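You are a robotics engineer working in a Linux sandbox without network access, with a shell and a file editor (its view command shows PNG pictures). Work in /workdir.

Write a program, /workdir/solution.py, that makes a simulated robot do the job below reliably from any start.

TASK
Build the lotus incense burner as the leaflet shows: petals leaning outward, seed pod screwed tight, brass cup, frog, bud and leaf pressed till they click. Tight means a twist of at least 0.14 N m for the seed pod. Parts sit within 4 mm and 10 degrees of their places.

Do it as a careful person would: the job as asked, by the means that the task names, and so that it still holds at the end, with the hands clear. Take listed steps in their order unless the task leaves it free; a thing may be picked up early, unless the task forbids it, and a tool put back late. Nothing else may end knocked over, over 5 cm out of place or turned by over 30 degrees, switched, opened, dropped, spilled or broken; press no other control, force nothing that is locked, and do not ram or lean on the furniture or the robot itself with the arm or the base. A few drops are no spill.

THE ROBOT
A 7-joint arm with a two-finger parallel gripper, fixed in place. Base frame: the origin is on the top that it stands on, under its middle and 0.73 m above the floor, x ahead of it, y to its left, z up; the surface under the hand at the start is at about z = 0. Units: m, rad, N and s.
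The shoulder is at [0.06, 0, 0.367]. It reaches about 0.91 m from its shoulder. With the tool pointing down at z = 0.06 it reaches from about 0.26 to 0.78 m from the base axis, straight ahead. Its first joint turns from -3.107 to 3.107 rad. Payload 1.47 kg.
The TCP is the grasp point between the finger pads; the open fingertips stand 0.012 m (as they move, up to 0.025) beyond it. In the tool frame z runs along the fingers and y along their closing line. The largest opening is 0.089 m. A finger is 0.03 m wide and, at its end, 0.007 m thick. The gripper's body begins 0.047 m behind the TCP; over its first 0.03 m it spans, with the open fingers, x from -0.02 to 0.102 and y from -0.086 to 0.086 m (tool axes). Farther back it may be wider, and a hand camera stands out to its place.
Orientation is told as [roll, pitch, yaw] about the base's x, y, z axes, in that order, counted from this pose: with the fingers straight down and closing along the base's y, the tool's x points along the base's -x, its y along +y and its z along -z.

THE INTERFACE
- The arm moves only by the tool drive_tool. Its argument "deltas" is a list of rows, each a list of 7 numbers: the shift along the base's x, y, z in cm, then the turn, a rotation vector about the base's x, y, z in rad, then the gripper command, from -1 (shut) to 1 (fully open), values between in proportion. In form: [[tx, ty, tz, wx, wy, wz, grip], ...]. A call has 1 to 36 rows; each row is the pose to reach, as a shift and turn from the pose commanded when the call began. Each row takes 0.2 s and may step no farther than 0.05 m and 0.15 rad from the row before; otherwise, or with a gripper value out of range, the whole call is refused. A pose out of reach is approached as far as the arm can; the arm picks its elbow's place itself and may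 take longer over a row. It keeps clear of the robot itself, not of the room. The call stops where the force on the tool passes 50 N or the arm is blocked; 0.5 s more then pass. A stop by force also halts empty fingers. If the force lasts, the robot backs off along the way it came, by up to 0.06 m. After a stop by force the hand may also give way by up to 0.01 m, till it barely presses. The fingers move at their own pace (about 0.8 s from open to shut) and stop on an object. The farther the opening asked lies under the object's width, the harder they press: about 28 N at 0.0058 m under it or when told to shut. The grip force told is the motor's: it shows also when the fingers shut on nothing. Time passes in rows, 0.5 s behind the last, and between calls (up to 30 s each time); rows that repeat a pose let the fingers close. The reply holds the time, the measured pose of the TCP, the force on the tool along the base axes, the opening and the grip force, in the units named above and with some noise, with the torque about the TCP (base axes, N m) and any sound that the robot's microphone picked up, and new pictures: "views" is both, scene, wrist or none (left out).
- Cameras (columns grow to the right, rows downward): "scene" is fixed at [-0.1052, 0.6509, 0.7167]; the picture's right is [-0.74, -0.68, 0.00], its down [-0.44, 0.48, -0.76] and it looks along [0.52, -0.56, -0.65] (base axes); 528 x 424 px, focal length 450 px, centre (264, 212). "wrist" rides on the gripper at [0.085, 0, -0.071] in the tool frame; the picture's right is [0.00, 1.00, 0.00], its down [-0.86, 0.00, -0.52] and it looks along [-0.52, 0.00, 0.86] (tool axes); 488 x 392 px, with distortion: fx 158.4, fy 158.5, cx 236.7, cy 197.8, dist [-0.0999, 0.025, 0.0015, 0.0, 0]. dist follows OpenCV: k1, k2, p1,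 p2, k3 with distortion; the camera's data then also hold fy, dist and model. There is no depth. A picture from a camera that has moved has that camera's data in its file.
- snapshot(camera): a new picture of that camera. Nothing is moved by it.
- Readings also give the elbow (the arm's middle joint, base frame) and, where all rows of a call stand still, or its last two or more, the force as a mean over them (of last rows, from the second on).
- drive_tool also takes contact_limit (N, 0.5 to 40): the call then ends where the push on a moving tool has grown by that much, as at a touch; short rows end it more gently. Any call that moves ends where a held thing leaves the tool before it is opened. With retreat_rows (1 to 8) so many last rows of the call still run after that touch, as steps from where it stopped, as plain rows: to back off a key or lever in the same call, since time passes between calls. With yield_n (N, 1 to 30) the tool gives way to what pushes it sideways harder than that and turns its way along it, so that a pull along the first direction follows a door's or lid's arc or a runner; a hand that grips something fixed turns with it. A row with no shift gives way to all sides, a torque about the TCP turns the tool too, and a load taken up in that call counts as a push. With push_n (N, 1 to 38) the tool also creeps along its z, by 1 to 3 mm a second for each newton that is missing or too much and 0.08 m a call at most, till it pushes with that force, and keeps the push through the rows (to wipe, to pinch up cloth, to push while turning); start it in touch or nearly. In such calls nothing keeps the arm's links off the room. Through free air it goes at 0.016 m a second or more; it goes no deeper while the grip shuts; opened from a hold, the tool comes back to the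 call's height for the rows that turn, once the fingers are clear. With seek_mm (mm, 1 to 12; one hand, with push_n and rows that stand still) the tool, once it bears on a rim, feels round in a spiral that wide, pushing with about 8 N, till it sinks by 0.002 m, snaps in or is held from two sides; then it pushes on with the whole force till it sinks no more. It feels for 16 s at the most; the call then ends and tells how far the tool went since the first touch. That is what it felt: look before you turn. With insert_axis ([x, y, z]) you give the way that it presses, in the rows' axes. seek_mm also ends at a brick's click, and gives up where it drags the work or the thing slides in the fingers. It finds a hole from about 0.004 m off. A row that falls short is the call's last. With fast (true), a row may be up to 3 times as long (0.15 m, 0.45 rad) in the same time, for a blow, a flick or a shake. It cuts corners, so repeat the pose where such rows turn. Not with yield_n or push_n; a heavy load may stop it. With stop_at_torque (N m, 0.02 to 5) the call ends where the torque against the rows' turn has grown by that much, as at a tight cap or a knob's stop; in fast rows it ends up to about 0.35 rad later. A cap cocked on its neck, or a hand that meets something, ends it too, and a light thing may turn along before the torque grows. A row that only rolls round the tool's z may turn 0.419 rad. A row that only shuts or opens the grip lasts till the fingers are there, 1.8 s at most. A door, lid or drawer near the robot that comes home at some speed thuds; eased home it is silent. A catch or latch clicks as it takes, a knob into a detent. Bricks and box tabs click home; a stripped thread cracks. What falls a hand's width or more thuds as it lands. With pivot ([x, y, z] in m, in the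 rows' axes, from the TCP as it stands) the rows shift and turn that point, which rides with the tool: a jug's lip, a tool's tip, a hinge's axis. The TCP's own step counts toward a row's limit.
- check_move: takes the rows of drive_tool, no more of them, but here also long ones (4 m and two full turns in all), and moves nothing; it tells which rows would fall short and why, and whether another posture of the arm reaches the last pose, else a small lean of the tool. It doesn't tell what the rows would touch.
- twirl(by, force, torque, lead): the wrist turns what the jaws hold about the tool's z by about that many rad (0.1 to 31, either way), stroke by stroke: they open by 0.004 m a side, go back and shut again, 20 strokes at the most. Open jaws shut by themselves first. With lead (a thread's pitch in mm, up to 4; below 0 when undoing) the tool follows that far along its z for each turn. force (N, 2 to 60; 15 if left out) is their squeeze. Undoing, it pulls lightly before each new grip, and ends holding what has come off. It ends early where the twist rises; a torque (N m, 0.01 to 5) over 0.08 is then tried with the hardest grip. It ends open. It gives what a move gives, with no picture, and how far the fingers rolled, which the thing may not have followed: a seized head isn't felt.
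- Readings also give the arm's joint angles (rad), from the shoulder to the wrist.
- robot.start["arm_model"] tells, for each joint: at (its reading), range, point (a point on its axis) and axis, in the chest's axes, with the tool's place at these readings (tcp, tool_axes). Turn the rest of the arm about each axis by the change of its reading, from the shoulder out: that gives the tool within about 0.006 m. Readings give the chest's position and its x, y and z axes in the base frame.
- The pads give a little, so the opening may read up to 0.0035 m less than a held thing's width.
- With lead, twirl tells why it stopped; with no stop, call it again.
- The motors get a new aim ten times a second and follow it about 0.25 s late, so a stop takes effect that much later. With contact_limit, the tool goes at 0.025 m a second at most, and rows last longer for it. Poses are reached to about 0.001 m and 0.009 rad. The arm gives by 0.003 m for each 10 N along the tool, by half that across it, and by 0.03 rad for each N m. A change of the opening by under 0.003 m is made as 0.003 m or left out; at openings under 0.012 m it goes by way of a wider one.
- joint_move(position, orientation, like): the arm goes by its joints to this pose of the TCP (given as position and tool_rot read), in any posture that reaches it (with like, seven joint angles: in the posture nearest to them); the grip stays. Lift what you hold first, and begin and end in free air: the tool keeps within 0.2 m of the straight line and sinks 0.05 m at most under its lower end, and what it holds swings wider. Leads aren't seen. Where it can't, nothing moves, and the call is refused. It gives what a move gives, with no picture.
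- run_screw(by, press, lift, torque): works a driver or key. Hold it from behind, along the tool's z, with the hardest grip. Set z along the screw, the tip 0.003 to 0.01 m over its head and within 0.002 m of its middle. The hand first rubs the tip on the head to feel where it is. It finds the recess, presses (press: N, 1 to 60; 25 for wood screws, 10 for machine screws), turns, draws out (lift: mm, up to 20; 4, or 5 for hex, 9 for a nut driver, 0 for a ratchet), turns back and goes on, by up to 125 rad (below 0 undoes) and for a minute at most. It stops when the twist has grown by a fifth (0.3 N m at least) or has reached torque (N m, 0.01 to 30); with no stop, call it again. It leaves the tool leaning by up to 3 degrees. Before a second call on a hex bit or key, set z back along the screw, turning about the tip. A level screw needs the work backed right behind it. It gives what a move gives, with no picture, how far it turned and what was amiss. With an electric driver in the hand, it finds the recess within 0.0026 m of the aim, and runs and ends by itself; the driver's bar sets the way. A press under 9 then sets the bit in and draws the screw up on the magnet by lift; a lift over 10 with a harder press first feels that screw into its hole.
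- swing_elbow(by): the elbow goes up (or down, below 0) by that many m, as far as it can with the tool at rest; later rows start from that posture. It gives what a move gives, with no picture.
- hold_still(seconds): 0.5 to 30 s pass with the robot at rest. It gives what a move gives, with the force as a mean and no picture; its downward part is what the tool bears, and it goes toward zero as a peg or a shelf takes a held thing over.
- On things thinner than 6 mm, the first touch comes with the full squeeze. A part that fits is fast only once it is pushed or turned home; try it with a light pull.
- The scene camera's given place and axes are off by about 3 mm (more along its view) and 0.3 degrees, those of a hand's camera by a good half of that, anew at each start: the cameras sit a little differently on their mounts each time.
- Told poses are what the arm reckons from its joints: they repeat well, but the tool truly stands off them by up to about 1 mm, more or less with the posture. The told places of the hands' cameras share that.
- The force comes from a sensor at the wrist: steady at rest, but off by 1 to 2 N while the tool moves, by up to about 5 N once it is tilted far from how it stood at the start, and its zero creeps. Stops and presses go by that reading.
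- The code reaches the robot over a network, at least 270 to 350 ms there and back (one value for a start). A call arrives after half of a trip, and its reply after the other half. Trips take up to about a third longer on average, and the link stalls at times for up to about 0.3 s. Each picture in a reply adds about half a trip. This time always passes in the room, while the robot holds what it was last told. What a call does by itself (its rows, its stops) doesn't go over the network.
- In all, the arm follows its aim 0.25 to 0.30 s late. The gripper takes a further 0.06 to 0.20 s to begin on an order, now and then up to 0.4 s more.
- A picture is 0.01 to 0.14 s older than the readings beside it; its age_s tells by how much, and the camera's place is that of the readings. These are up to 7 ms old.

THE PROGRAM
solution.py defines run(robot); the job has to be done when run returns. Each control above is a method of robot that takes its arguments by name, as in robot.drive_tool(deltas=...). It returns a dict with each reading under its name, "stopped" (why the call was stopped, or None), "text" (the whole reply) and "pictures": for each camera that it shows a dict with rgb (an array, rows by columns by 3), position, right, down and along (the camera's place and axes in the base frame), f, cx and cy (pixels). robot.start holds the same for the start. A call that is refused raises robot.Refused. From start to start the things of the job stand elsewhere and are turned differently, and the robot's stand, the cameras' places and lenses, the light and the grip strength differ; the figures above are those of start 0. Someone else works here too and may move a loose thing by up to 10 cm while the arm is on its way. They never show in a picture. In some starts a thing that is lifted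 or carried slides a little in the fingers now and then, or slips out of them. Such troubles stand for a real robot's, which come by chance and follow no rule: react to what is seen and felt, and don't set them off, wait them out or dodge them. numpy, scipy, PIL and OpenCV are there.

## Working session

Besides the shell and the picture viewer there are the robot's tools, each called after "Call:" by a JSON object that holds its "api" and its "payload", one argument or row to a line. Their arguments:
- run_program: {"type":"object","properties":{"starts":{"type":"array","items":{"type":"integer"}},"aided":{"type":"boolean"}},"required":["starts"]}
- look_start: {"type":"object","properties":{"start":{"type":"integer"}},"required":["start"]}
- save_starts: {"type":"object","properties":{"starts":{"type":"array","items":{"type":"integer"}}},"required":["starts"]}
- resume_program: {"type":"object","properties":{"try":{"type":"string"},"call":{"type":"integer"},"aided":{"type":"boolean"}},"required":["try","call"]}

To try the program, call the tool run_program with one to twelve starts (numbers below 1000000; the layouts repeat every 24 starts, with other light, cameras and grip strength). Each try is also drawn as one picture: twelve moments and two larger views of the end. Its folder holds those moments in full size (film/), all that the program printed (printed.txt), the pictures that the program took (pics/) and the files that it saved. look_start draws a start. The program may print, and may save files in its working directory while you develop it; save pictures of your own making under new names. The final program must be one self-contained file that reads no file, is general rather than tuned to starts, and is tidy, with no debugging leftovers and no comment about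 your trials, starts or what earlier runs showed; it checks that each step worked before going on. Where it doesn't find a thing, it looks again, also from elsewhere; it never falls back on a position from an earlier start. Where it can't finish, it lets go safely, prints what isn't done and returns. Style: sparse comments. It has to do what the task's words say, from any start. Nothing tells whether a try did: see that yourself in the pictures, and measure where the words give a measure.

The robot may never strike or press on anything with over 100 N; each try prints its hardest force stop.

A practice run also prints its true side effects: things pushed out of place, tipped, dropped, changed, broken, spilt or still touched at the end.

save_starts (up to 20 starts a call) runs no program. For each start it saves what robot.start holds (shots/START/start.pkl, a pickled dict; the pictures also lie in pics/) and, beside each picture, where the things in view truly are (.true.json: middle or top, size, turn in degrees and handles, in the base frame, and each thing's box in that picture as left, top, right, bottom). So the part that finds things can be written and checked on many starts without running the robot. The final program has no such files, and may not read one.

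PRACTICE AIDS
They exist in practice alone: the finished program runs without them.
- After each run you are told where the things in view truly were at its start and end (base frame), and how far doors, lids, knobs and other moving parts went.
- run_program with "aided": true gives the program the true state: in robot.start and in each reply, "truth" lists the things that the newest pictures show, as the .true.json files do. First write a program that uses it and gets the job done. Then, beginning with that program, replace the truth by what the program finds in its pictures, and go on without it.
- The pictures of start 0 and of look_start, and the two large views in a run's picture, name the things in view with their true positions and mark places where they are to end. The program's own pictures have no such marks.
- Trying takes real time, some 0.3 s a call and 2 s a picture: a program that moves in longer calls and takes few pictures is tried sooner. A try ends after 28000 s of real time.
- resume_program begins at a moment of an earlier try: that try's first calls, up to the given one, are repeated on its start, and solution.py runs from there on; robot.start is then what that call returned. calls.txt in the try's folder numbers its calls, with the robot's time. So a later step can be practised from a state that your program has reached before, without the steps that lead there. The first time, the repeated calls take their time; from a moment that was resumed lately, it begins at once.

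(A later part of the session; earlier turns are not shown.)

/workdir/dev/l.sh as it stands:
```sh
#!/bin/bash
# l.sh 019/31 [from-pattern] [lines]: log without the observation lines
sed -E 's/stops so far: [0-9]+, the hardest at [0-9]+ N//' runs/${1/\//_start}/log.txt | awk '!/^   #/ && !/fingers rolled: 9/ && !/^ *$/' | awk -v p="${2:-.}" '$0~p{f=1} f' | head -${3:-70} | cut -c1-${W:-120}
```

```bash
cd /workdir; cat src/80_skills.py
```

```text
# ---------------------------------------------------------------- handling

class Held:
    """A part in the fingers, with its pose as the camera and as the tool have it, and as it was first seen."""

    def __init__(self, part, grips, in_camera, in_tool):
        self.part, self.grips, self.in_camera, self.in_tool = part, grips, in_camera, in_tool
        self.first = self.visible = self.planned = None
        self.failures, self.support = 0, 1.0


class Misfit:
    """Guesses at the error (x, y, z, yaw) in a held part's measured pose against a site, weighed by where it stalls."""

    def __init__(self, kind, site, eye, random):
        count, self.depth, self.random, self.is_keyed = 3000, site.depth, random, not kind.spins
        ray = np.r_[unit(-put(inv(site.T), eye)), 0]
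        deviations = (0.7 * MM, 0.5 * MM, 0.5 * MM, 0.035) if self.is_keyed else (0.45 * MM, 0.45 * MM, 0.5 * MM, 0)
        self.errors = random.standard_t(3, (count, 4)) * deviations
        self.errors += random.standard_t(3, (count, 1)) * ray * (1.6 if kind in (BUD, LEAF, FROG) else 0.9) * MM
        self.weights, self.play = np.ones(count), MM if kind in (BUD, LEAF) else 0

    def overlap(self, place):
        return np.maximum(np.abs(place - self.errors)[..., :2].max(-1) - self.play, 0)

    def chance(self, place):
        """For each guess, how likely the part is to go in from that place."""
        return np.exp(-(self.overlap(place) / MM) ** 2 - ((place - self.errors)[..., 3] / 0.04) ** 2)

    def likeliest(self):
        """Where to aim the part, as a shift and turn from its seat."""
        places = self.errors[self.random.choice(len(self.errors), 100, p=self.weights / self.weights.sum())]
        limits = np.array([4 * MM, 4 * MM, 0, 0.1])
        places = np.vstack([np.zeros(4), np.clip(places, -limits, limits)])
        x, y, _, yaw = places[(self.chance(places[:, None]) @ self.weights).argmax()]
        return shift(x, y, 0) @ yawed(yaw)

    def stalled(self, off, foot):
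        """Takes in a stall at that measured pose; a chamfer lets a near miss sink in a little."""
        place = np.r_[put(off, foot)[:2], 0, rotvec(off)[2] * self.is_keyed]
        sunk = np.interp(self.overlap(place), (0.6 * MM, (2.2 if self.is_keyed else 1.6) * MM), (3 * MM, 0))
        miss = self.depth - off[2, 3] + self.errors[:, 2] - sunk
        self.weights *= (np.exp(-(miss / (1.1 * MM)) ** 2) + 0.1) * (1 - 0.95 * self.chance(place))


class Worker:
    def __init__(self, robot):
        self.robot, self.hand = robot, Hand(robot)
        self.scout = Scout(self.hand)
        self.world, self.held, self.tool, self.disturbed = self.scout.world, None, None, None

    def confirm(self, part, hold, views, in_sight=True):
        """Checks in the last of the views that the part is still there; tells how far its hold has shifted."""
        before = part.T
        doubt = spread(before, 1.5 * MM, 1 * MM, *((0.01, 0.004) if part.is_slotted else (0.04, 0.06)))
        seen = self.world.refine(part.kind, before, doubt, views[-1:], (4, 3, 2), part)
        if seen.merit > 0.35 or seen.support > 0.45:
            part.T = self.world.refine(part.kind, before, doubt, views, (3, 2, 1.5), part).T
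        elif in_sight:
            raise Setback(f'the {part.kind.name} has moved')
        return shift(put(part.T, hold) - put(before, hold))

    def go(self, goal, speed, limit=5.0, **options):
        """A move on which nothing is to be touched."""
        reply = self.hand.move(goal, speed, contact_limit=limit, **options)
        self.check_grip()
        if gap(self.hand.at, goal)[0] > 3 * MM:
            raise Setback('the hand met something' if reply['stopped'] else 'the arm fell short')
        return reply

    def has_slipped(self):
        return self.held and self.hand.width < max(self.hand.opening + 1.5 * MM, 3.5 * MM)

    def is_loosely_held(self):
        return self.hand.width < self.held.grips.width - 5 * MM

    def check_grip(self):
        if self.has_slipped():
            raise Setback(f'the {self.held.part.kind.name} slipped out')

    def approach(self, part, hold, views, T, posture, opening):
        """Takes the hand to just before T, watching the part on the way; returns T as the part then lies."""
        hand, scout = self.hand, self.scout
        (raised, back), self.disturbed = lead_in(T), part
        hand.travel(raised, posture, scout.clutter.space())
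        if not hand.can_move(back, T):
            raise Setback('the grip is out of reach')
        hand.grip(opening)
        views.append(scout.picture())
        T = self.confirm(part, hold, views) @ T
        views.append(scout.picture(self.go(lead_in(T)[1], 0.025, views='wrist')))
        return self.confirm(part, hold, views) @ T

    def pick(self, part, plan, views):
        hand, scout, grips = self.hand, self.scout, plan.grips
        self.come_down(self.approach(part, grips.hold, views, *plan.take, grips.wide), grips)
        views.append(scout.picture())
        self.confirm(part, grips.hold, views, False)
        held, free = Held(part, grips, inv(views[-1].T) @ part.T, inv(hand.at) @ part.T), hand.force[2]
        hand.grip(max(grips.width - 12 * MM, 0))
        if abs(hand.width - grips.width + 0.7 * MM) > 3 * MM:
            width = hand.width
            self.let_go(grips.wide - width)
            raise Setback(f'the fingers closed to {width / MM:.0f} mm, not on the {part.kind.name}')
        self.held, hand.load = held, put(held.in_tool, thinned(part.kind.shape.hull, 12 * MM))
        self.draw_out(part, free)
        part.left_at = self.disturbed = None
        self.see_held(scout.picture(hand.move(shift(0.04 * UP) @ hand.aim, 0.05, views='wrist')))

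    def draw_out(self, part, free):
        """Lifts the part, a stem set upright first; if it binds and takes the rack along, it is put back and rocked."""
        hand, kind = self.hand, part.kind
        start, axis = hand.aim, part.T[:3, 2] if part.is_slotted else UP
        foot = put(part.T, kind.stem * (0.5 if kind.spins else -0.5) * UP)
        if kind in (BUD, LEAF) and tilt_of(part.T) < 0.25:
            start = about(foot, np.cross(part.T[:3, 2], UP)) @ start
        for attempt in range(6):
            rocked = about(foot, polar(2.4 * attempt, min(attempt, 1) * (0.05 if kind.spins else 0.02))) @ start
            if max(gap(hand.aim, rocked)) > 0.002:
                hand.move(rocked, 0.01, contact_limit=8)
            self.go(shift(0.022 * axis) @ hand.aim, 0.025, 15)
            if hand.force[2] > free - 1.5:
                return
            hand.move(rocked, 0.02, contact_limit=10)
        self.let_go(8 * MM)
        raise Setback(f'the {kind.name} sticks')

    def come_down(self, T, grips):
        """Goes to the grip; fingertips that have to get near the ground feel for it first."""
        hand = self.hand
        corners = put(T, grips.taking.corners)
        floor = (corners[:, 2] - self.world.ground(corners)).min()
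        self.go(shift(max(3.5 * MM - floor, 0) * UP) @ T, 0.02, 3)
        if floor < 2.5 * MM:
            stopped = hand.move(shift(-(floor + 4 * MM) * UP) @ T, 0.004, contact_limit=2)['stopped']
            growth = (fingertip(grips.width) - fingertip(hand.width)) * -T[2, 2]
            hand.move(shift((max(floor, 0.2 * MM) + growth) * UP) @ hand.at if stopped else T)

    def bear_down(self, free, force):
        """The shift that brings the downward push, which was none at that reading, nearer to the force."""
        borne = self.hand.reply.get('mean force', self.hand.force)[2] - free
        return shift(np.clip((borne - force) / 14, -0.5, 0.4) * MM * UP)

    def shove(self, part, views, T, posture, way):
        """Pushes a lying part along with the shut fingertips just over the top."""
        hand = self.hand
        T = self.approach(part, part.kind.heart, views, T, posture, 0)
        self.go(shift(2 * MM * UP) @ T, 0.02, 3)
        stopped = hand.move(shift(-6 * MM * UP) @ T, 0.004, contact_limit=2)['stopped']
        hand.move(shift(1.5 * MM * UP) @ hand.at if stopped else T)
        hand.move(shift(way) @ hand.aim, 0.02, contact_limit=3)
        part.T = shift((hand.at - T)[:3, 3] * LEVEL - 6 * MM * unit(way)) @ part.T
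        hand.move(shift(0.015 * UP - 4 * MM * unit(way)) @ hand.aim, 0.02)
        hand.move(lead_in(hand.aim)[0], 0.05)

    def drag(self, part, views, T, posture, pull):
        """Draws a lying part along the top under the shut fingertips."""
        hand = self.hand
        T = self.approach(part, part.kind.heart, views, T, posture, 0)
        self.go(shift(6 * MM * UP) @ T, 0.02, 3)
        free, count, force = hand.force[2], int(norm(pull) / 0.012) + 1, min(6 + part.troubles, 13)
        if hand.move(shift(-0.012 * UP) @ T, 0.005, contact_limit=3)['stopped']:
            for _ in range(count + 12):
                rest = (T[:3, 3] + pull - hand.aim[:3, 3]) * LEVEL
                if norm(rest) > 3 * MM:
                    step = rest * min(0.012 / norm(rest), 1) * (hand.force[2] - free > 1.5)
                    hand.move(shift(step) @ self.bear_down(free, force) @ hand.aim, 0.02, contact_limit=18)
            part.T = shift((hand.at - T)[:3, 3] * LEVEL) @ part.T
        hand.move(shift(0.015 * UP) @ hand.aim, 0.02)
        hand.move(lead_in(hand.aim)[0], 0.05)

    def see_held(self, view):
        """Measures the held part, which may have slid or swung between the pads."""
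        self.check_grip()
        held, part, hand = self.held, self.held.part, self.hand
        T, axes, fresh = view.T @ held.in_camera, hand.at[:3, :3], held.first is None
        hold = put(T, held.grips.hold)

        def measure(guess, slide, turn, reaches):
            own = np.kron(np.eye(2), guess[:3, :3].T @ axes)
            own[:3] += np.cross(held.grips.hold, np.eye(3)).T @ own[3:]
            doubt = own @ np.diag(np.square(np.r_[np.multiply(slide, MM), turn])) @ own.T
            return self.world.refine(part.kind, guess, doubt, [view], reaches, part)

        def worth(other):
            change = 12 * norm(put(other.T, held.grips.hold) - hold) + 0.2 * gap(other.T, T)[1] * (not part.kind.round)
            change += 0.3 * norm(other.T[:3, 2] - T[:3, 2]) * part.kind.round
            return other.support * min(other.visible / seen.visible, 1) - change

        if not fresh:
            seen = measure(T, (0.3, 0.2, 0.4), (0.008, 0.025, 0.008), (3, 2, 1.5))
        elif part.kind.spins:
            seen = measure(T, (0.4, 1.5, 0.4), (0.04, 0.025, 0.04), (5, 3, 2, 1.5))
        else:
            skew = 0.015 if abs(T[2, 1]) < 0.1 else 0.05
            seen = measure(T, (1, 1.5, 1), (skew, 0.06, skew), (5, 3, 2, 1.5))
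        clear = seen.visible > (8 if fresh else 0.4 * held.visible)
        if clear and seen.support < 0.7:
            slides = np.vstack([np.outer((0, -7, -3.5, 3.5), UP), lattice((-4, 4), [0], (-3, 4)) @ axes.T]) * MM
            guesses = [shift(slide) @ about(hold, swing * axes[:, 1]) @ T
                       for slide in slides for swing in (0, -0.3, 0.3)]
            (aside, skew), wide = (1.5, 0.05) if fresh else (0.4, 0.02), (5, 4, 3, 2)
            tries = [measure(guess, (1.5, aside, 1.5), (skew, 0.12, skew), wide) for guess in guesses]
            if not fresh:
                tries.append(measure(view.T @ held.first, (0.3, 0.2, 0.4), (0.008, 0.025, 0.008), (3, 2, 1.5)))
            elif not part.kind.spins:
                squared = about(hold, np.cross(T[:3, 1], axes[:, 1]) * (T[:3, 1] @ axes[:, 1])) @ T
                tries += [measure(shift(drop * UP) @ squared, (2, 1.5, 2), (0.08, 0.1, 0.08), wide)
                          for drop in (-3 * MM, 0, 3 * MM)]
            best = max(tries, key=worth)
            if worth(best) > worth(seen) + 0.13 and best.support > 0.55:
                seen = best
        trusted, held.support = clear and seen.support > 0.45, seen.support
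        part.T = seen.T if trusted else T
        held.in_tool = inv(hand.at) @ part.T
        hand.load = put(held.in_tool, thinned(part.kind.shape.hull, 12 * MM))
        if trusted and (fresh or drift(part.kind.shape, T, part.T, view) > 0.7):
            held.in_camera = inv(view.T) @ part.T
            held.first, held.visible = (held.in_camera, seen.visible) if fresh else (held.first, held.visible)

    def observe(self, site, reply=None, wide=False):
        """Measures held part and fixture in one picture; returns the part's pose against its seat."""
        held, view = self.held, self.scout.picture(reply)
        self.see_held(view)
        if site.fixture and self.scout.see_fixture(site.fixture, [view], wide) < 0.35 and wide:
            self.scout.find_again(site.fixture)
            raise Setback('the dish or rack is not where it was')
        off = norm(put(held.in_tool, [(0, 0, 0), held.grips.hold]) - held.planned, axis=1)
        if site.fixture and ((off > (9 * MM + 0.1 * norm(held.grips.hold), 5 * MM)).any() or self.is_loosely_held()):
            raise Setback(f'the {held.part.kind.name} slid in the fingers')
        return inv(site.T) @ held.part.T

    def steer(self, goal):
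        """The tool pose that takes the held part to the goal; a round part keeps its spin."""
        part = self.held.part
        if part.kind.round:
            goal = goal @ yawed(rotvec(inv(goal) @ part.T)[2])
        return goal @ inv(part.T) @ self.hand.aim

    def bring(self, site, tool, posture):
        """Carries the held part to just over the site."""
        hand, held = self.hand, self.held
        held.planned = put(inv(tool) @ site.T, [(0, 0, 0), held.grips.hold])
        hand.travel(shift(0.08 * UP) @ tool, posture, self.scout.clutter.space(held.part))
        self.observe(site, wide=True)
        if not hand.can_move(self.steer(site.T)):
            raise Setback('the place is out of reach')
        for height, speed in ((0.022, 0.025), (0.004, 0.02))[:2 if site.fixture else 1]:
            self.observe(site, self.go(self.steer(shift((site.depth + height) * UP) @ site.T), speed, views='wrist'))

    def push(self, site, far, force, stir=False):
        """Pushes the held part toward its seat up to that force, perhaps stirring it; returns its pose there."""
        hand = self.hand
        goal = shift(-(far + 0.45 * MM * force) * site.T[:3, 2]) @ hand.aim
        path = hand.line(goal, 0.002 if stir else 0.005)
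        if stir:
            path = [shift(polar(1.2 * k, 0.7 * MM)) @ about(site.T[:3, 3], 0.025 * np.sin(0.75 * k) * UP) @ T
                    for k, T in enumerate(path)]
        return self.observe(site, hand.drive(path + [goal], contact_limit=force, views='wrist'))

    def insert(self, site, is_in):
        """Lowers the held part into the opening, learning from each stall where that may be."""
        hand, kind, axis = self.hand, self.held.part.kind, site.T[:3, 2]
        misfit = Misfit(kind, site, put(hand.at, CAMERA[:3, 3]), self.world.random)
        foot, pushes = (0 * UP, ((5, 0.3 * MM), (9, 1.5 * MM))) if kind.spins else (-TAB * UP, ((5, 0.3 * MM),))

        def is_centred():
            return norm(put(off, foot)[:2]) < 3.5 * MM

        top = site.depth
        for attempt in range(12):
            if self.held.support < (0.6 if attempt > 3 else 0.4) and not kind.spins:
                break
            hand.move(self.steer(site.T @ shift((site.depth + 2.5 * MM) * UP) @ misfit.likeliest()), 0.02)
            off = self.push(site, site.depth + 3 * MM, 3)
            misfit.stalled(off, foot)
            top = np.clip(off[2, 3], top, site.depth + 1.5 * MM)
            for force, entered in pushes:
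                while 1.5 * MM < off[2, 3] < top - entered and is_centred():
                    height = off[2, 3]
                    off = self.push(site, min(height + 1 * MM, 0.05 / force), force, force > 5)
                    if off[2, 3] > height - 0.7 * MM:
                        break
                if is_centred() and is_in(off, force == pushes[-1][0]):
                    return
            lift = shift(max(site.depth + 3 * MM - off[2, 3], 2 * MM) * axis)
            self.observe(site, hand.move(lift @ hand.aim, 0.02, contact_limit=12, views='wrist'))
        self.held.failures += 2 if self.held.support < 0.6 else 1
        raise Setback(f'the {kind.name} does not go in')

    def reach_down(self, planner, views, point, opening, lean):
        """Takes the fingertips to just before a point of the planner's part; returns the tool pose there."""
        reach = planner.reach_down(put(planner.part.T, [point]), opening, lean, [-8 * MM * UP])
        if reach is None:
            raise Setback(f'no way down to the {planner.kind.name}')
        self.tool = reach[0]
        return self.approach(planner.part, point, views, *reach[:2], opening)

    def screw(self, planner, views):
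        """Turns the pod tight on its stud, and by it sets the dish out a little if it stands too near to work on."""
        hand = self.hand
        T = self.reach_down(planner, views, 24 * MM * UP, planner.grips.wide, 0)
        self.go(shift((self.world.dish.T - T)[:3, 3] * LEVEL) @ T, 0.02, 3)
        try:
            for _ in range(5):
                reply = hand.call(self.robot.twirl, by=9, force=20, torque=TWIST, lead=2)
                hand.aim, hand.opening = hand.at, hand.width
                if 'torque asked for' in reply['text']:
                    break
            tight, room = self.is_tight(planner.grips.width), planner.elbow_room()
            if tight and norm(room) > 6 * MM:
                start = hand.at
                hand.move(shift(0.012 * UP) @ hand.aim, 0.01)
                hand.move(shift(room) @ hand.aim, 0.02, contact_limit=12)
                hand.move(shift(-0.012 * UP) @ hand.aim, 0.004, contact_limit=12)
                self.world.dish.T = shift((hand.at - start)[:3, 3] * LEVEL) @ self.world.dish.T
        finally:
            self.let_go(9 * MM)
        self.scout.find_again(self.world.dish)
        if not tight:
            raise Setback('the seed pod does not come tight')

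    def is_tight(self, width):
        """Turns the pod on in small steps till the twist is plain, bearing down so that the dish stays put."""
        hand, twists = self.hand, [0.0]
        free = hand.force[2]
        hand.grip(width - 12 * MM)
        for _ in range(24):
            twists.append(hand.drive([self.bear_down(free, 9) @ hand.aim @ yawed(0.012)] * 4)['torque'][2])
            if min(twists[-2:]) > 1.2 * TWIST:
                return True
        return False

    def press(self, planner, views):
        """Presses a part with the shut fingertips till it clicks."""
        hand, part = self.hand, planner.part
        points = part.kind.shape.points
        top = points[norm(points * LEVEL, axis=1) < 0.01, 2].max() * UP
        T = self.reach_down(planner, views, top, 0, 30 * (part.kind is not CUP))
        self.go(shift((5 * MM + 0.015 * np.sin(np.pi - tilt_of(T))) * UP) @ T, 0.02, 3)
        hand.move(shift(-0.01 * UP) @ T, 0.005, contact_limit=3)
        leaning = part.T[:3, :3] @ top * LEVEL
        if norm(leaning) > 3 * MM:
            hand.move(shift(-leaning - 1 * MM * UP) @ hand.aim, 0.008, contact_limit=10)
        for force in (14, 26, 40):
            if hand.clicks == planner.step.clicks:
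                hand.move(shift(-(8 + 0.4 * force) * MM * UP) @ hand.aim, 0.005, contact_limit=force)
        hand.move(shift(0.015 * UP) @ hand.aim, 0.02)
        hand.move(lead_in(hand.aim)[0], 0.05)
        if hand.clicks == planner.step.clicks:
            if part.kind is CUP and part.troubles > 1:
                part.T, part.left_at = part.T @ CUP_REVERSED, None
            raise Setback(f'the {part.kind.name} does not click')

    def let_go(self, spare):
        """Opens the fingers and draws back; returns the view from there."""
        hand = self.hand
        self.held, hand.load = None, np.zeros((0, 3))
        hand.grip(min(max(hand.opening, hand.width + spare), WIDEST))
        hand.move(hand.aim @ shift(0, 0, -0.03), 0.025)
        return self.scout.picture(hand.move(shift(0.04 * UP) @ hand.aim @ shift(0, 0, -0.02), views='wrist'))

    def lay_down(self, goal):
        hand, held = self.hand, self.held
        hand.move(shift(6 * MM * UP) @ goal, 0.02, contact_limit=3)
        hand.move(shift(-4 * MM * UP) @ goal, 0.005, contact_limit=2.5)
        held.part.T, self.disturbed = hand.at @ held.in_tool, held.part
        self.let_go(8 * MM)
```

```bash
cd /workdir; sed -n 1,299p src/60_world.py; sed -n 1,116p src/20_shapes.py | grep -n "def \|class "
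```

```text
# ---------------------------------------------------------------- what stands where

class Fixture:
    """The dish or a rack; edges is the shape by which it is located."""

    def __init__(self, shape, edges, T):
        self.shape, self.edges, self.T = shape, edges, T


class Site:
    """A part's seat in a fixture, at a depth below the opening."""

    def __init__(self, fixture, seat, depth):
        self.fixture, self.seat, self.depth = fixture, seat, depth

    @property
    def T(self):
        return self.fixture.T @ self.seat if self.fixture else self.seat


class Part:
    def __init__(self, kind, T, merit, support, visible=0.0):
        self.kind, self.T, self.merit, self.support, self.visible = kind, T, merit, support, visible
        self.site, self.left_at, self.troubles, self.is_slotted = None, None, 0, False

    @property
    def heart(self):
        return put(self.T, self.kind.heart)


class World:
    def __init__(self, chain, lens):
        self.chain, self.lens = chain, lens
        self.random = np.random.default_rng(1)
        self.racks, self.parts, self.snags, self.haunts = [], [], [], []
        self.dish = self.leaflet = self.wall = None

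    def peaks(self, views, paint, size, heights, centre, span, step, known=()):
        """Places where a patch of that paint may be, the likeliest first."""
        side = np.arange(-span, span + step / 2, step)
        points = lattice(side, side, heights) + centre * LEVEL
        score, free = np.zeros(len(points)), self.in_reach(points)
        score[free] = votes(views, paint, points[free], size, known)
        score = score.reshape(len(side), len(side), -1)
        best = score.max(-1)
        top = (best == ndimage.maximum_filter(best, max(int(0.6 * size / step), 3))) & (best > 0.04)
        places = points.reshape(score.shape + (3,))[(*np.nonzero(top), score.argmax(-1)[top])]
        return places[np.argsort(-best[top])]

    def ground(self, points):
        height = np.zeros(points.shape[:-1])
        for rack in self.racks:
            local = np.abs(put(inv(rack.T), points))
            height[(local[..., 0] < 0.1065) & (local[..., 1] < 0.1115)] = RACK_TOP
        if self.dish is not None:
            local = put(inv(self.dish.T), points)[..., :2] / MM
            radius = norm(local, axis=-1)
            height = np.where(radius < 120, np.interp(radius, (58, 100, 114), (10, 11, 15)) * MM, height)
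            for at, radius, z in (((0, 0), 57, 27), ((0, 0), 35, 41), (GREEN_SOCKET, 10, 25), (PINK_SOCKET, 10, 25)):
                height[norm(local - at, axis=-1) < radius] = z * MM
        return height

    def find_patch(self, views, paint, place, border):
        """The level pose near the place at which the border has that paint just inside it but not outside."""
        inner, outer = (border + by * unit(border * LEVEL) for by in (-0.012, 0.012))

        def merit(poses, _):
            return sum(sign * v.read(v.paint(paint, 1.5), v.pixels(put(poses, points))).mean(1)
                       for v in views for sign, points in ((1, inner), (-1, outer)))

        T = shift((place + self.random.normal(0, 0.035, (600, 3))) * LEVEL) @ yawed(np.arange(600.0))
        return climb(merit, T, (0, 0, 0), [(s * MM * LEVEL, s * 0.01 * UP) for s in (12, 8, 5, 3, 2, 1)],
                     self.random, 6)[0]

    def find_dish(self, views, centre, span):
        best = None
        covers = self.covers(seated=False)
        for place in self.peaks(views, GLAZE, 0.2, [0.012], centre, span, 0.015)[:4]:
            near = nearest_views(views, place, 3)
            if not near:
                continue
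            T = self.find_patch(near, GLAZE, place, polar(np.arange(0, 6.28, 0.2), 0.119, 0.013))
            turned = T @ yawed(np.arange(0, 360, 1.0) * DEG)
            score = sum(v.read(v.paint(paint, 1.5), v.pixels(put(turned, [(*np.multiply(at, MM), 0.023)])))[:, 0]
                        for v in near for paint, at in ((GREEN, GREEN_SOCKET), (PINK, PINK_SOCKET)))
            T = turned[ndimage.gaussian_filter1d(score, 3, mode='wrap').argmax()]
            T, _, support = fit(HUB, T, spread(T, 4 * MM, 0.3 * MM, 0.002, 0.04), near, (4, 3, 2, 2),
                                covers + self.seated_at(T), slack=2 * MM)
            if support > 0.35 and score.max() > 0.4 and (best is None or support > best[0]):
                best = support, T

    def calibrate(self, views):
        """Finds the camera's true seat on the hand, together with the dish."""
        centre = self.dish.T[:3, 3]
        views = [v for v in nearest_views(views, centre, 12) if unit(v.T[:3, 3] - centre)[2] > 0.6]
        for slack, reaches in ((2 * MM, (5, 4, 3, 2)), (0.25 * MM, (4, 3, 2, 2, 1.5, 1.5))):
            self.dish.T = fit(HUB, self.dish.T, spread(self.dish.T, 4 * MM, 0.3 * MM, 0.002, 0.03), views, reaches,
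                              slack=slack, calibrate=slack < MM)[0]

    def find_racks(self, views):
        found = []
        for place in self.peaks(views, WOOD, 0.2, [RACK_TOP], self.dish.T[:3, 3], 0.45, 0.015)[:3]:
            near = nearest_views(views, place, 4)
            if not near or any(norm(place - rack.T[:3, 3]) < 0.15 for rack in found):
                continue
            rough, options = self.find_patch(near, WOOD, place, PINK_RACK.meshes[0][-2]), []
            for shape, slots in ((PINK_RACK, PINK_SLOTS), (WHITE_RACK, WHITE_SLOTS)):
                for T in rough @ yawed(np.arange(4) * np.pi / 2):
                    T, _, support = fit(shape, T, spread(T, 0.01, 0.3 * MM, 0.002, 0.1), near, (6, 4, 2))
                    middles = put(T, slots[:, :3, 3])
                    dark = np.mean([np.clip(-v.read(v.tones(), v.pixels(middles))[:, 2], 0, 1) for v in near])
                    options.append((support + 0.3 * dark, support, Fixture(shape, shape, T)))
            _, support, rack = max(options, key=lambda option: option[0])
            if support > 0.35 and np.divide(*likeness(rack.shape, rack.T[None], near, 0))[0] > 0.3:
                found.append(rack)
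        return found

    def move_fixture(self, fixture, T):
        fixture.T = T
        for part in self.parts:
            if part.site:
                part.T = part.site.T

    def find_line(self, views, inner, outer, poses, turn):
        """The pose at which the inner points are most clearly brighter than the outer ones."""
        def merit(poses, stage):
            score = 0
            for view in views:
                level = view.kept('level', lambda: np.log(cv2.blur(view.rgb.mean(-1), (3, 3)) + 10))
                a, b = view.pixels(put(poses, inner)), view.pixels(put(poses, outer))
                step = np.clip(view.read(level, a) - view.read(level, b), -0.3, 0.45)
                plain = view.read(view.paint(TOP), b) + 0.3
                score += (step * plain * ~view.read(view.hand_mask(), a) * ~view.read(view.hand_mask(), b)).mean(1)
            return score
        steps = [(s * MM * LEVEL, s * turn * UP) for s in (12, 10, 8, 6, 4, 3, 2, 1)]
        return climb(merit, poses, (0, 0, 0), steps, self.random, 10)[0]

    def find_leaflet(self, views):
        """The leaflet's board, which faces the dish, and the wall behind it."""
        self.lens.board = None
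        count, across, up = 4000, np.linspace(-0.2, 0.2, 15), np.linspace(0.01, 0.13, 5)
        away = heading(self.dish.T[:3, 3] - self.chain.foot) + self.random.uniform(-1.3, 1.3, count)
        places = self.random.uniform((0.13, -0.12, 0), (0.36, 0.12, 0), (count, 3))
        poses = shift(self.dish.T[:3, 3]) @ yawed(away) @ pose(at=places)
        sides = lattice([0], (-1, 1), up)
        board = pitched(28.5 * DEG)
        inner = put(board, np.vstack([lattice([0], across, [0.007]), sides * (1, 0.203, 1)]))
        outer = np.vstack([lattice([-0.012], across, [0]), put(board, sides * (1, 0.222, 1))])
        T = self.find_line(views, inner, outer, poses, 0.005)
        self.leaflet = fit(LEAFLET, T, spread(T, 0.01, 0.5 * MM, 0.003, 0.04), nearest_views(views, T[:3, 3], 6),
                           (6, 4, 3, 2))[0]
        self.lens.board = self.leaflet @ pitched(28.5 * DEG)
        along = np.r_[-0.5:-0.24:0.03, 0.26:0.5:0.03]
        poses = self.leaflet @ shift(self.random.uniform((0.15, 0, 0), (0.26, 0, 0), (300, 3)))
        poses = poses @ yawed(self.random.uniform(-0.08, 0.08, 300))
        self.wall = self.find_line(views, lattice([0], along, [0.012]), lattice([-0.01], along, [0]), poses, 0.002)

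    def slots(self, kind):
        """The slots or holes of the racks that take that kind of part."""
        sites = []
        for rack in self.racks:
            petal, seats, hole = RACK_PLACES[rack.shape]
            if kind is petal:
                sites += [Site(rack, seat @ yawed(turn), TAB) for seat in seats for turn in (0, np.pi)]
            elif kind in (BUD, LEAF):
                sites.append(Site(rack, shift(np.multiply((*hole, 3), MM)), kind.stem))
        return sites

    def slot_of(self, petal):
        gaps = ((site, *gap(site.T, petal.T)) for site in self.slots(petal.kind) if not petal.kind.spins)
        return next((site for site, far, turn in gaps if far < 5 * MM and turn < 0.3), None)

    def seated_at(self, dish):
        return [(p.kind.shape, dish @ p.site.seat) for p in self.parts if self.is_built_in(p)]

    def is_built_in(self, part):
        return part.site is not None and part.site.fixture is self.dish

    def loose(self, kind=None):
        return [part for part in self.parts if kind in (None, part.kind) and not self.is_built_in(part)]

    def covers(self, but=None, seated=True):
        return [(p.kind.shape, p.T) for p in self.parts if p is not but and (seated or not self.is_built_in(p))]

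    def search(self, kind, place, views, wide=4 * MM, guess=None, but=None):
        """The part of that kind about that place that fits the views best, at rest or in any pose."""
        shape, count, random = kind.shape, 500, self.random
        hull = thinned(shape.hull, 6 * MM)
        scale = shape.size * views[0].focal[0] / norm(place - views[0].T[:3, 3])

        def merit(poses, stage):
            lowest = put(poses, hull)[..., 2].min(1)
            blur = round(0.06 * scale + 0.5) if stage < 0.4 else 0.7
            return likeness(shape, poses, views, blur, self.ground)[0] + 8 * np.minimum(lowest + 1.5 * MM, 0)

        def alike(A, B):
            points = [(0, 0, 0), 2 * shape.centre] if kind.round else hull
            return norm(put(A, points) - put(B, points), axis=1).mean() < 0.12 * shape.size

        def best(poses, free, most, handicap):
            steps = [(s * (0.3 * MM + 0.015 * shape.size) * (1 if free else LEVEL), s * 0.04 * (1 if free else UP))
                     for s in (5, 5, 4, 3, 3, 2, 2, 1.5, 1)[::1 if free else 2]]
            tried = []
            for T in climb(merit, poses, kind.heart, steps, random, 24 if free else 6):
                if len(tried) < most and not any(alike(T, other) for other in tried):
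                    tried.append(T)
                    doubt = spread(T, 3 * MM, *((3 * MM, 0.15) if free else (0.4 * MM, 0.025)), 0.15)
                    found.append(self.refine(kind, T, doubt, views, (3, 3, 2, 1.5), but))
                    found[-1].merit -= handicap

        found, turns = [], yawed(random.uniform(0, 2 * np.pi, count))
        places = place + random.normal(0, wide, (count, 3))
        for rank, T in enumerate(kind.rests(self.ground(place[None])[0])):
            if abs(put(T, kind.heart)[2] - place[2]) < 0.02 + 3 * wide:
                poses = shift(places[:150] * LEVEL) @ turns[:150] @ T
                best(poses, False, 1 if kind.round else 2, 0.04 * min(rank, kind.spins))
        tilts = pose(random.normal(0, (0.3, 1.0, 0), (count, 3)) + (0, 0.5 * kind.lies.max(), 0))
        best(shift(places) @ turns @ tilts @ shift(-kind.heart), True, 4, 0.1 if kind.spins else 0.02)
        if guess is not None:
            doubt = spread(guess, 3 * MM, 1 * MM, 0.05, 0.15)
            found.append(self.refine(kind, guess, doubt, views, (3, 3, 2, 1.5), but))
        part = max(found, key=lambda part: part.merit + (0 if guess is None else 0.04 * part.T[:3, 2] @ guess[:3, 2]))
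        # The cup looks much the same either way up; whether it clicks tells the two apart.
        if kind is CUP and part.T[:3, 2] @ (UP if guess is None else guess[:3, 2]) < -0.7:
            part.T = part.T @ CUP_REVERSED
        return part

    def refine(self, kind, T, doubt, views, reaches, but=None):
        def ground(points):
            height = self.ground(points)
            for other in self.parts:
                if self.is_built_in(other) and (other.kind, kind) in ((POD, CUP), (CUP, CONE)):
                    top = other.T[2, 3] + other.kind.shape.hull[:, 2].max()
                    height[norm((points - other.T[:3, 3]) * LEVEL, axis=-1) < 0.012] = top
            return height

        shape, covers = kind.shape, self.covers(but)
        T, visible, support = fit(shape, T, doubt, views, reaches, covers, ground)
        score, total = likeness(shape, T[None], views, 0, ground)
        merit = support + np.clip(score[0] / total[0], -0.5, 1) - np.mean([halo(shape, T, v, covers) for v in views])
        points = put(T, shape.hull)
        buried = np.mean(points[:, 2] < self.ground(points) - 3 * MM) * (tilt_of(T) > 0.35 or not kind.stem)
        return Part(kind, T, merit / 2 + 40 * min(points[:, 2].min() + 2 * MM, 0) - 0.5 * buried, support, visible)

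    def in_reach(self, points):
        free = norm(points - self.chain.foot, axis=-1) < 0.82
        free &= (np.abs(points[..., :2] - (0, 0.04)) > (0.14, 0.175)).any(-1)
        if self.wall is not None:
            x, y, z = put(inv(self.leaflet), points).T
            free &= (put(inv(self.wall), points)[..., 0] < 0) & ~((x > 0.55 * z) & (np.abs(y) < 0.21))
        return free

    def outside(self, points, widened=False):
        """How far the points lie outside the things of the job, or outside their strip between robot and wall."""
        corners = np.vstack([put(fixture.T, fixture.shape.hull) for fixture in [self.dish, *self.racks]] + self.haunts)
        if widened:
            on_wall, foot = put(inv(self.wall), corners) * (0, 1, 1), put(inv(self.wall), self.chain.foot) * (1, 0, 0)
            corners = np.vstack([corners, put(self.wall, on_wall), put(self.wall, on_wall + foot)])
        planes = ConvexHull(corners[:, :2]).equations
        return (points[..., :2] @ planes[:, :2].T + planes[:, 2]).max(-1)

    def discover(self, kind, views, wanted, centre=None, span=0.62):
        """Adds parts of that kind that the views show, till there are enough good ones."""
        size = 2 * norm(np.ptp(kind.shape.meshes[0].reshape(-1, 3), axis=0)) / 3
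        heights = [0.008, 0.02, 0.034, 0.048] + [0.075, 0.09, 0.105] * (kind in (BUD, LEAF))
        centre, tried, doubtful, good = self.dish.T[:3, 3] if centre is None else centre, [], [], []
        for _ in range(3):
            known, before = self.covers() + [(HUB, self.dish.T)], len(good)
            places = self.peaks(views, kind.shape.paints[0], size, heights, centre, span, max(size / 6, 4 * MM), known)
            for place in places[:wanted + 6]:
                near = nearest_views(views, place, 3)
                if not near or any(norm(place - other) < 0.008 for other in tried):
                    continue
                tried.append(place)
                part = self.search(kind, place, near, 0.12 * size + 2 * MM)
                if not self.in_reach(part.heart) or (kind is CUP and is_yellow(put(part.T, kind.shape.points), near)):
                    continue
                least = 0.35 if self.outside(part.heart) < 0.11 else 0.6 if kind is CUP else 0.5
                if part.merit > max(least, 0.6) and self.is_new(part):
                    good.append(part)
                    self.parts.append(part)
                    self.haunts.append(part.heart)
                elif part.merit > least:
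                    doubtful.append(part)
                if len(good) == wanted:
                    return good
            if len(good) == before:
                break
        for part in sorted(doubtful, key=lambda part: -part.merit):
            if len(good) < wanted and self.is_new(part):
                good.append(part)
                self.parts.append(part)
        return good

    def is_new(self, part):
        return all(norm(part.heart - other.heart) > 0.014 for other in self.parts)


3:def lathe(profile, sides=32, step=2.0, at=(0, 0)):
12:def slab(thick, wide, low, high, counts=(3, 7, 7), bevel=0.4):
23:def egg(centre, radii, pitch=0.0):
29:def blade(lean, length, bow, half_width, hollow, thick):
42:def spots(faces, count):
55:class Shape:
58:    def __init__(self, *pieces, marks=None, lowest=-1.0, tint=None):
84:    def draw(self, view, T, mask, corner=0, zoom=1):
91:    def outline(self, view, T):
```

```bash
cd /workdir; sed -n 55,116p src/20_shapes.py; grep -n "def face" -A32 src/50_hand.py; grep -n "frog" runs/038_start97/log.txt | head -30; ls runs/038_start97 | grep -v "\.rec\|\.state"
```

```text
class Shape:
    """Ring meshes, each with its paint; marks are the rims of holes in upward faces, with normals into the hole."""

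    def __init__(self, *pieces, marks=None, lowest=-1.0, tint=None):
        self.lowest, self.paints = lowest, [paint for _, paint in pieces]
        self.meshes = [mesh for mesh, _ in pieces]
        edges, faces = [], []
        for mesh, paint in pieces:
            beside = np.roll(mesh, -1, 1)
            area = np.cross(beside[:-1] - mesh[1:], beside[1:] - mesh[:-1])
            normal = unit(area * 1e6)
            for a, b, left, right in ((mesh[1:-1], beside[1:-1], normal[:-1], normal[1:]),
                                      (mesh[:-1], mesh[1:], np.roll(normal, 1, 1), normal)):
                edges.append(np.stack([(a + b) / 2, b - a, left, right], -2).reshape(-1, 4, 3))
            middle = (mesh[:-1] + mesh[1:] + beside[:-1] + beside[1:]) / 4
            faces.append(np.dstack([middle, normal, norm(area, axis=-1), np.full(area.shape[:2], paint)]))
        self.middle, self.span, self.left, self.right = np.vstack(edges).transpose(1, 0, 2)
        self.spots = np.vstack([spots(f.reshape(-1, 8), 70 if i == 0 else 30) for i, f in enumerate(faces)])
        self.spots[70:, 6] *= 2
        if tint:
            paint, low, high = tint
            self.spots[:70, 7][(self.spots[:70, 2] > low * MM) & (self.spots[:70, 2] < high * MM)] = paint
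            self.paints.append(paint)
        self.points = thinned(np.vstack([mesh.reshape(-1, 3) for mesh in self.meshes]), 1.5 * MM)
        self.centre = (self.points.min(0) + self.points.max(0)) / 2
        self.hull = self.points[ConvexHull(self.points).vertices]
        self.size = norm(self.points - self.centre, axis=1).max()
        self.marks = np.zeros((0, 2, 3)) if marks is None else np.array(marks)

    def draw(self, view, T, mask, corner=0, zoom=1):
        for mesh in self.meshes:
            rings = np.round((view.pixels(put(T, mesh)) - corner) * zoom * 16).astype('i4')
            for i in range(len(rings) - 1):
                cv2.fillConvexPoly(mask, cv2.convexHull(rings[i:i + 2].reshape(-1, 2)), 1, shift=4)
        return mask

    def outline(self, view, T):
        """Points on the visible edges, their outward directions in the picture and their weights."""
        eye = put(inv(T), view.T[:3, 3])
        rays = unit(self.middle - eye)
        left, right = (self.left * rays).sum(1), (self.right * rays).sum(1)
        i = np.flatnonzero((left * right < 0) & (self.middle[:, 2] > self.lowest))
        outward = unit(np.abs(right[i, None]) * self.left[i] + np.abs(left[i, None]) * self.right[i])
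        along = unit(np.cross(rays[i], outward))
        length = np.abs((self.span[i] * along).sum(1))
        marks = self.marks[unit(eye - self.marks[:, 0])[:, 2] > 0.45]
        points, outward = np.vstack([self.middle[i], marks[:, 0]]), np.vstack([outward, marks[:, 1]])
        along, length = np.vstack([along, np.cross(UP, marks[:, 1])]), np.r_[length, np.full(len(marks), 3 * MM)]
        at, ahead, out = (view.pixels(put(T, points + 1e-4 * d)) for d in (0, along, outward))
        weight = length * norm(ahead - at, axis=1) * 1e4
        normal = unit((ahead - at)[:, ::-1] * (1, -1))
        normal *= np.sign((normal * (out - at)).sum(1))[:, None]
        keep = (weight > 0.1) & view.inside(at, 5)
        if keep.any():
            corner = at[keep].min(0) - 4
            size = ((at[keep].max(0) + 4 - corner) * 3).astype(int)
            mask = self.draw(view, T, np.zeros(size[::-1], 'u1'), corner, 3)
            beyond = np.clip(np.round((at + normal - corner) * 3).astype(int), 0, size - 1)
            keep[:len(i)] &= mask[beyond[:len(i), 1], beyond[:len(i), 0]] == 0
        return points[keep], normal[keep], np.minimum(weight[keep], 2.5) / 2


282:    def face(self, target, eyes, space, limit=0.02):
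283-        """Takes the camera to the handiest of the given places, with the target in its free view."""
284-        rays = unit(np.asarray(target) - np.atleast_2d(eyes))
285-        turns = unit(np.cross(UP, rays + (1e-6, 0, 0))) * np.arccos(rays[:, 2:])
286-        sights = pose(turns, np.atleast_2d(eyes))[:, None, None] @ yawed(np.arange(0, 360, 30) * DEG)[:, None]
287-        T = (sights @ pose(np.outer((-8 * DEG, -22 * DEG), (1, 0, 0))) @ inv(CAMERA)).reshape(-1, 4, 4)
288-        T = T[T[:, 2, 2] < -0.5]
289-        q, cost = space.postures(T, self.q)
290-        cost += 0.25 * np.abs(q - self.q).max(1) + 1.5 * (1 + T[:, 2, 2])
291-        cost[space.travel_room(q, self.opening, self.load) < limit] = np.inf
292-        for i in np.argsort(cost)[:4]:
293-            if np.isfinite(cost[i]):
294-                try:
295-                    self.travel(T[i], q[i], space)
296-                    return True
297-                except Setback:
298-                    continue
299-        return False
300-
301-
433:#498 c1255 t2659 frog 475,6,20 t1 y140 m0.82 v2
442:#509 c1290 t2733 frog 249,-58,13 t1 y133 m0.72 v2
448:TICK frog #510 c1304 t2765
calls.txt
film
film.png
log.txt
obs.pkl
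pics
printed.txt
solution.py
```

```bash
cd /workdir; cat dev/trace.py; W=170 dev/l.sh 038/97 frog 40
```

```text
def _trace():
    import traceback,resource
    n=[0]; LOG=open('log.txt','w'); OBS={}
    def log(*a): print(*a,file=LOG,flush=True)
    globals()['log']=log
    def wrap(cls,name,after=None,before=None,say=False):
        f=getattr(cls,name)
        def g(self,*a,**k):
            if before: before(self,*a,**k)
            try: r=f(self,*a,**k)
            except Setback as e:
                if say: log(f'! #{n[0]-1} c{calls[0]}',name,e)
                raise
            if after: after(self,r,*a,**k)
            return r
        setattr(cls,name,g)
    pic0=Scout.picture; calls=[0]
    def pic(self,reply=None):
        reply=reply or self.hand.drive([self.hand.aim],views='wrist'); v=pic0(self,reply); v.n=n[0]; W=self.world
        keep(reply,f'{n[0]:03d}',light=self.lens.light,corr=self.lens.correction); n[0]+=1; return v
    Scout.picture=pic
    def state(S,tag):
        W=S.world; pickle.dump(dict(light=S.lens.light,corr=S.lens.correction,dish=W.dish.T,racks=[(r.shape is PINK_RACK,r.T) for r in W.racks],leaflet=W.leaflet,wall=W.wall,q=S.hand.q,snags=W.snags,haunts=W.haunts,
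            parts=[(p.kind.name,p.T,W.is_built_in(p) and p.site.seat) for p in W.parts],clutter=S.clutter.points.astype('f2')),open(f'{tag}.state','wb'))
    def I(v,k=1000): return ','.join(f'{x*k:.0f}' for x in v)
    def F(v,k=1000): return ','.join(f'{x*k:.1f}' for x in v)
    def desc(T): return f'{I(T[:3,3])} t{tilt_of(T)/DEG:.0f} y{heading(T[:3,0])/DEG:.0f}'
    wrap(Scout,'survey',lambda S,r:(keep(S.hand.robot.start,'start'),state(S,'survey'),log('survey',S.hand.reply['t'],len(S.world.racks),' '.join(p.kind.name[:2]+f'{p.merit*100:.0f}/{tilt_of(p.T)/DEG:.0f}' for p in S.world.parts))))
    wrap(Scout,'inspect',lambda S,r,p:(state(S,f'{n[0]:03d}'),log(f'#{n[0]} c{calls[0]} t{S.hand.reply["t"]:.0f} {p.kind.name} {desc(p.T)} m{p.merit:.2f} v{len(r)}')))
    wrap(Scout,'update',lambda S,r,p,v:r or log(f'! #{n[0]-1} forgot {p.kind.name} {desc(p.T)}'))
    wrap(Scout,'search_for',lambda S,r,k,near=None:log(f'  found #{n[0]-1}',desc(S.world.parts[-1].T),f'm{S.world.parts[-1].merit:.2f}'),say=True)
    def planned(P,r,*a):
        if r is None: log('! no plan',f'{time.process_time()-P.t0:.0f}s'); return
        L=inv(r.site.T)@r.leave[0]
        log(f'  {"re"*bool(a)}plan {r.cost:.1f}','dish' if r.site.fixture is P.world.dish else 'rack' if r.site.fixture else 'spot',desc(r.site.T),'lean',r.take and f'{180-tilt_of(r.take[0])/DEG:.0f}',f'{180-tilt_of(r.leave[0])/DEG:.0f} pad',I(put(inv(L),r.grips.hold)),'tab'*int(r.grips.hold[2]<0),'out' if L[0,0]>0 else 'in',f'{time.process_time()-P.t0:.0f}s')
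    for nm in('plan','replan'): wrap(Planner,nm,planned,lambda P,*a:setattr(P,'t0',time.process_time()))
    wrap(Planner,'drag',lambda P,r:log('! drag',r and I(r[2])))
    wrap(Planner,'shove',lambda P,r:log('! shove',r and (I(r[2]),round(180-tilt_of(r[0])/DEG))))
    wrap(Worker,'shove',lambda K,r,p,*a:log('  shoved to',desc(p.T)))
    wrap(Worker,'confirm',lambda K,r,p,h,v,*a:log(f'  confirm #{v[-1].n}',F(r[:3,3])) if norm(r[:3,3])>.001 else 0)
    wrap(Worker,'pick',lambda K,r,p,pl,v:log(f'  held #{n[0]-1} w{K.hand.width*1000:.1f} s{K.ss:.2f}',F(put(K.held.in_tool,pl.grips.hold)),I(rotvec(K.held.in_tool@inv(K.was)),1/DEG)),lambda K,p,pl,v:setattr(K,'was',inv(pl.take[0])@p.T))
    def observed(K,r,site,*a,**k):
        p=K.held.part; R=inv(site.T)@p.T; low=(0,0,0) if p.kind.spins else (0,0,-TAB)
        OBS[n[0]-1]=(p.kind.name,p.T,site.T); pickle.dump(OBS,open('obs.pkl','wb'))
        log(f'   #{n[0]-1} h{r[2,3]*1000:.1f}',F(put(R,low)[:2]),'r',F(rotvec(R)[:2 if p.kind.round else 3],1/DEG),f's{K.ss*100:.0f} f{K.fs*100:.0f}/{K.fv:.0f} F',I(K.hand.force,1),f'L{K.lim}' if K.hand.reply['stopped'] else '')
    wrap(Worker,'observe',observed); wrap(Worker,'push',before=lambda K,s,f,force,stir=0:setattr(Worker,'lim',force))
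    fit0=fit; last=[0]
    def fit1(shape,*a,**k):
        r=fit0(shape,*a,**k); last[0]=r
        if shape in(HUB,PINK_RACK,WHITE_RACK): Worker.fs,Worker.fv=r[2],r[1]
        else: Worker.ss=r[2]
        return r
    globals()['fit']=fit1; Worker.fv=Worker.fs=Worker.ss=Worker.lim=0
    def seated(S,r,p,site,v,but):
        R=inv(site.T)@r.T; log(f'  seated #{n[0]-1} s{r.support:.2f} m{r.merit:.2f}/{p.merit:.2f}',F(R[:3,3]),'r',F(rotvec(R),1/DEG))
    wrap(Scout,'measure',seated)
    def ticked(J,r,st,p,site): log(f'TICK {p.kind.name} #{n[0]-1} c{calls[0]} t{J.hand.reply["t"]:.0f}')
    wrap(Job,'tick',ticked); wrap(Job,'review',lambda J,r,steps:log(f'REVIEW #{n[0]-1}',[len(s.sites) for s in steps]))
    def reached(K,T,P,v,*a):
        R=inv(P.step.sites[0].T)@P.part.T; log(f'  down #{n[0]-1} lean {180-tilt_of(T)/DEG:.0f} part',F(R[:3,3]),'r',F(rotvec(R),1/DEG))
    wrap(Worker,'reach_down',reached); wrap(Worker,'is_tight',lambda K,r,w:log('  tight',r,K.hand.reply['torque'],K.hand.force,calls[0]-K.c0),lambda K,w:setattr(K,'c0',calls[0]))
    def driven(H,r,path,**k):
        if H.opening==0 and H.width<.002 and k.get('contact_limit') and r['stopped']: log('    press',k['contact_limit'],F(H.at[:3,3]-fingertip(0)*UP),'F',I(H.force,1))
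    wrap(Hand,'drive',driven)
    def noted(H,r,reply):
        calls[0]+=1
        x=[l[:130] for l in extra(reply) if l and not l.startswith(('stopped in row','mean force','picture','wrist','scene','pics','age','strokes','stops so far'))]
        if x and H.__dict__.get('aim') is not None: log('    ',*x)
    wrap(Hand,'note',noted); wrap(Hand,'can_move',lambda *a:calls.__setitem__(0,calls[0]+1))
    wrap(Hand,'grow_route',lambda H,r,*a:log('  grow',r and len(r),a[-1]))
    call0=Hand.call
    def call(H,control,**k):
        try: return call0(H,control,**k)
        except Setback as e:
            if 'like' in k: log('  refused',I(H.at[:3,3]),'>',I(k['position']),'q',I(k['like'],100))
            raise
    Hand.call=call
    wrap(Worker,'draw_out',lambda K,r,p,f:calls[0]-K.c0>2 and log('  rocked',calls[0]-K.c0),lambda K,*a:setattr(K,'c0',calls[0]))
    for nm in('advance','recover'): wrap(Job,nm,say=True)
    def limit(J,step):
        if J.hand.reply['t']>4300: step.patience=-1
    wrap(Job,'advance',before=limit)
    b0=Job.build
    def build(J):
        try: b0(J); log('DONE')
        except Setback: raise
        except Exception: log('! '+traceback.format_exc()); print(traceback.format_exc()[-300:])
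        finally: log('end',J.hand.reply['t'],f'cpu {time.process_time():.0f} mem {resource.getrusage(0).ru_maxrss//1024}'); J.scout.clutter and state(J.scout,'end')
    Job.build=build
    globals()['print']=lambda *a,**k:__import__('builtins').print(*a,**k) if k or not ': ' in str(a[0]) or 'Not' in str(a[0]) or 'Error' in str(a[0]) else None
_trace()
#498 c1255 t2659 frog 475,6,20 t1 y140 m0.82 v2
  plan 0.5 dish 249,-54,12 t0 y137 lean 8 8 pad -10,0,20  out 1s
  held #501 w33.8 s0.25 -9.6,0.7,19.6 -3,-0,4
  refused 574,-42,245 > 468,0,212 q 78,10,-109,242,-218,-40,-49
  seated #508 s0.64 m0.72/0.74 -0.2,0.6,1.3 r -1.1,0.1,-3.6
#509 c1290 t2733 frog 249,-58,13 t1 y133 m0.72 v2
  confirm #509 -0.0,0.8,0.9
  down #510 lean 0 part 0.5,-0.7,2.7 r -1.5,-0.8,-4.8
    press 3 249.3,-57.1,43.5 F 1,2,0
     heard: snap
    press 14 249.5,-57.5,42.2 F 2,2,2
TICK frog #510 c1304 t2765
#513 c1310 t2776 bud 93,-357,3 t4 y-174 m0.77 v2
  plan 0.1 dish 332,-210,10 t0 y-43 lean 4 0 pad 0,0,14  out 1s
  held #516 w25.1 s0.91 -0.4,-0.4,14.7 2,2,-2
  seated #525 s0.84 m0.58/0.59 0.2,0.4,0.7 r 0.1,-0.2,-0.2
#526 c1339 t2833 bud 332,-208,11 t0 y-43 m0.58 v2
  down #527 lean 0 part 0.4,1.5,0.8 r 0.6,-0.4,-0.4
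    press 3 331.9,-208.7,134.2 F 0,2,-0
     heard: snap
    press 14 334.4,-210.2,132.9 F 0,2,-1
TICK bud #527 c1349 t2857
#530 c1353 t2865 leaf 566,94,3 t2 y91 m0.76 v2
  plan 0.0 dish 407,-128,11 t0 y-43 lean 2 0 pad -0,-0,11  out 1s
  held #533 w52.8 s0.80 0.4,-0.5,10.9 0,1,1
  seated #546 s0.61 m0.62/0.63 0.2,0.0,-0.4 r 0.2,0.4,0.0
#547 c1386 t2938 leaf 406,-127,10 t0 y-43 m0.62 v2
  down #548 lean 0 part -0.1,0.3,1.0 r 0.3,0.4,-0.2
    press 3 407.0,-127.8,102.1 F 0,3,-0
    press 14 407.4,-128.1,102.1 F -0,3,1
     heard: snap
    press 26 407.0,-127.8,101.2 F 0,2,0
TICK leaf #548 c1397 t2964
#551 c1401 t2971 incense cone 202,-359,1 t1 y99 m0.88 v2
  plan 0.6 dish 313,-116,88 t0 y-43 lean 8 8 pad -0,-0,23  out 0s
  held #554 w12.2 s0.87 0.4,-0.5,22.7 0,-1,1
  seated #559 s0.76 m0.46/0.88 0.2,0.1,-0.4 r -1.2,1.5,-0.0
TICK incense cone #559 c1423 t3015
DONE
end 3016.6 cpu 316 mem 342
```

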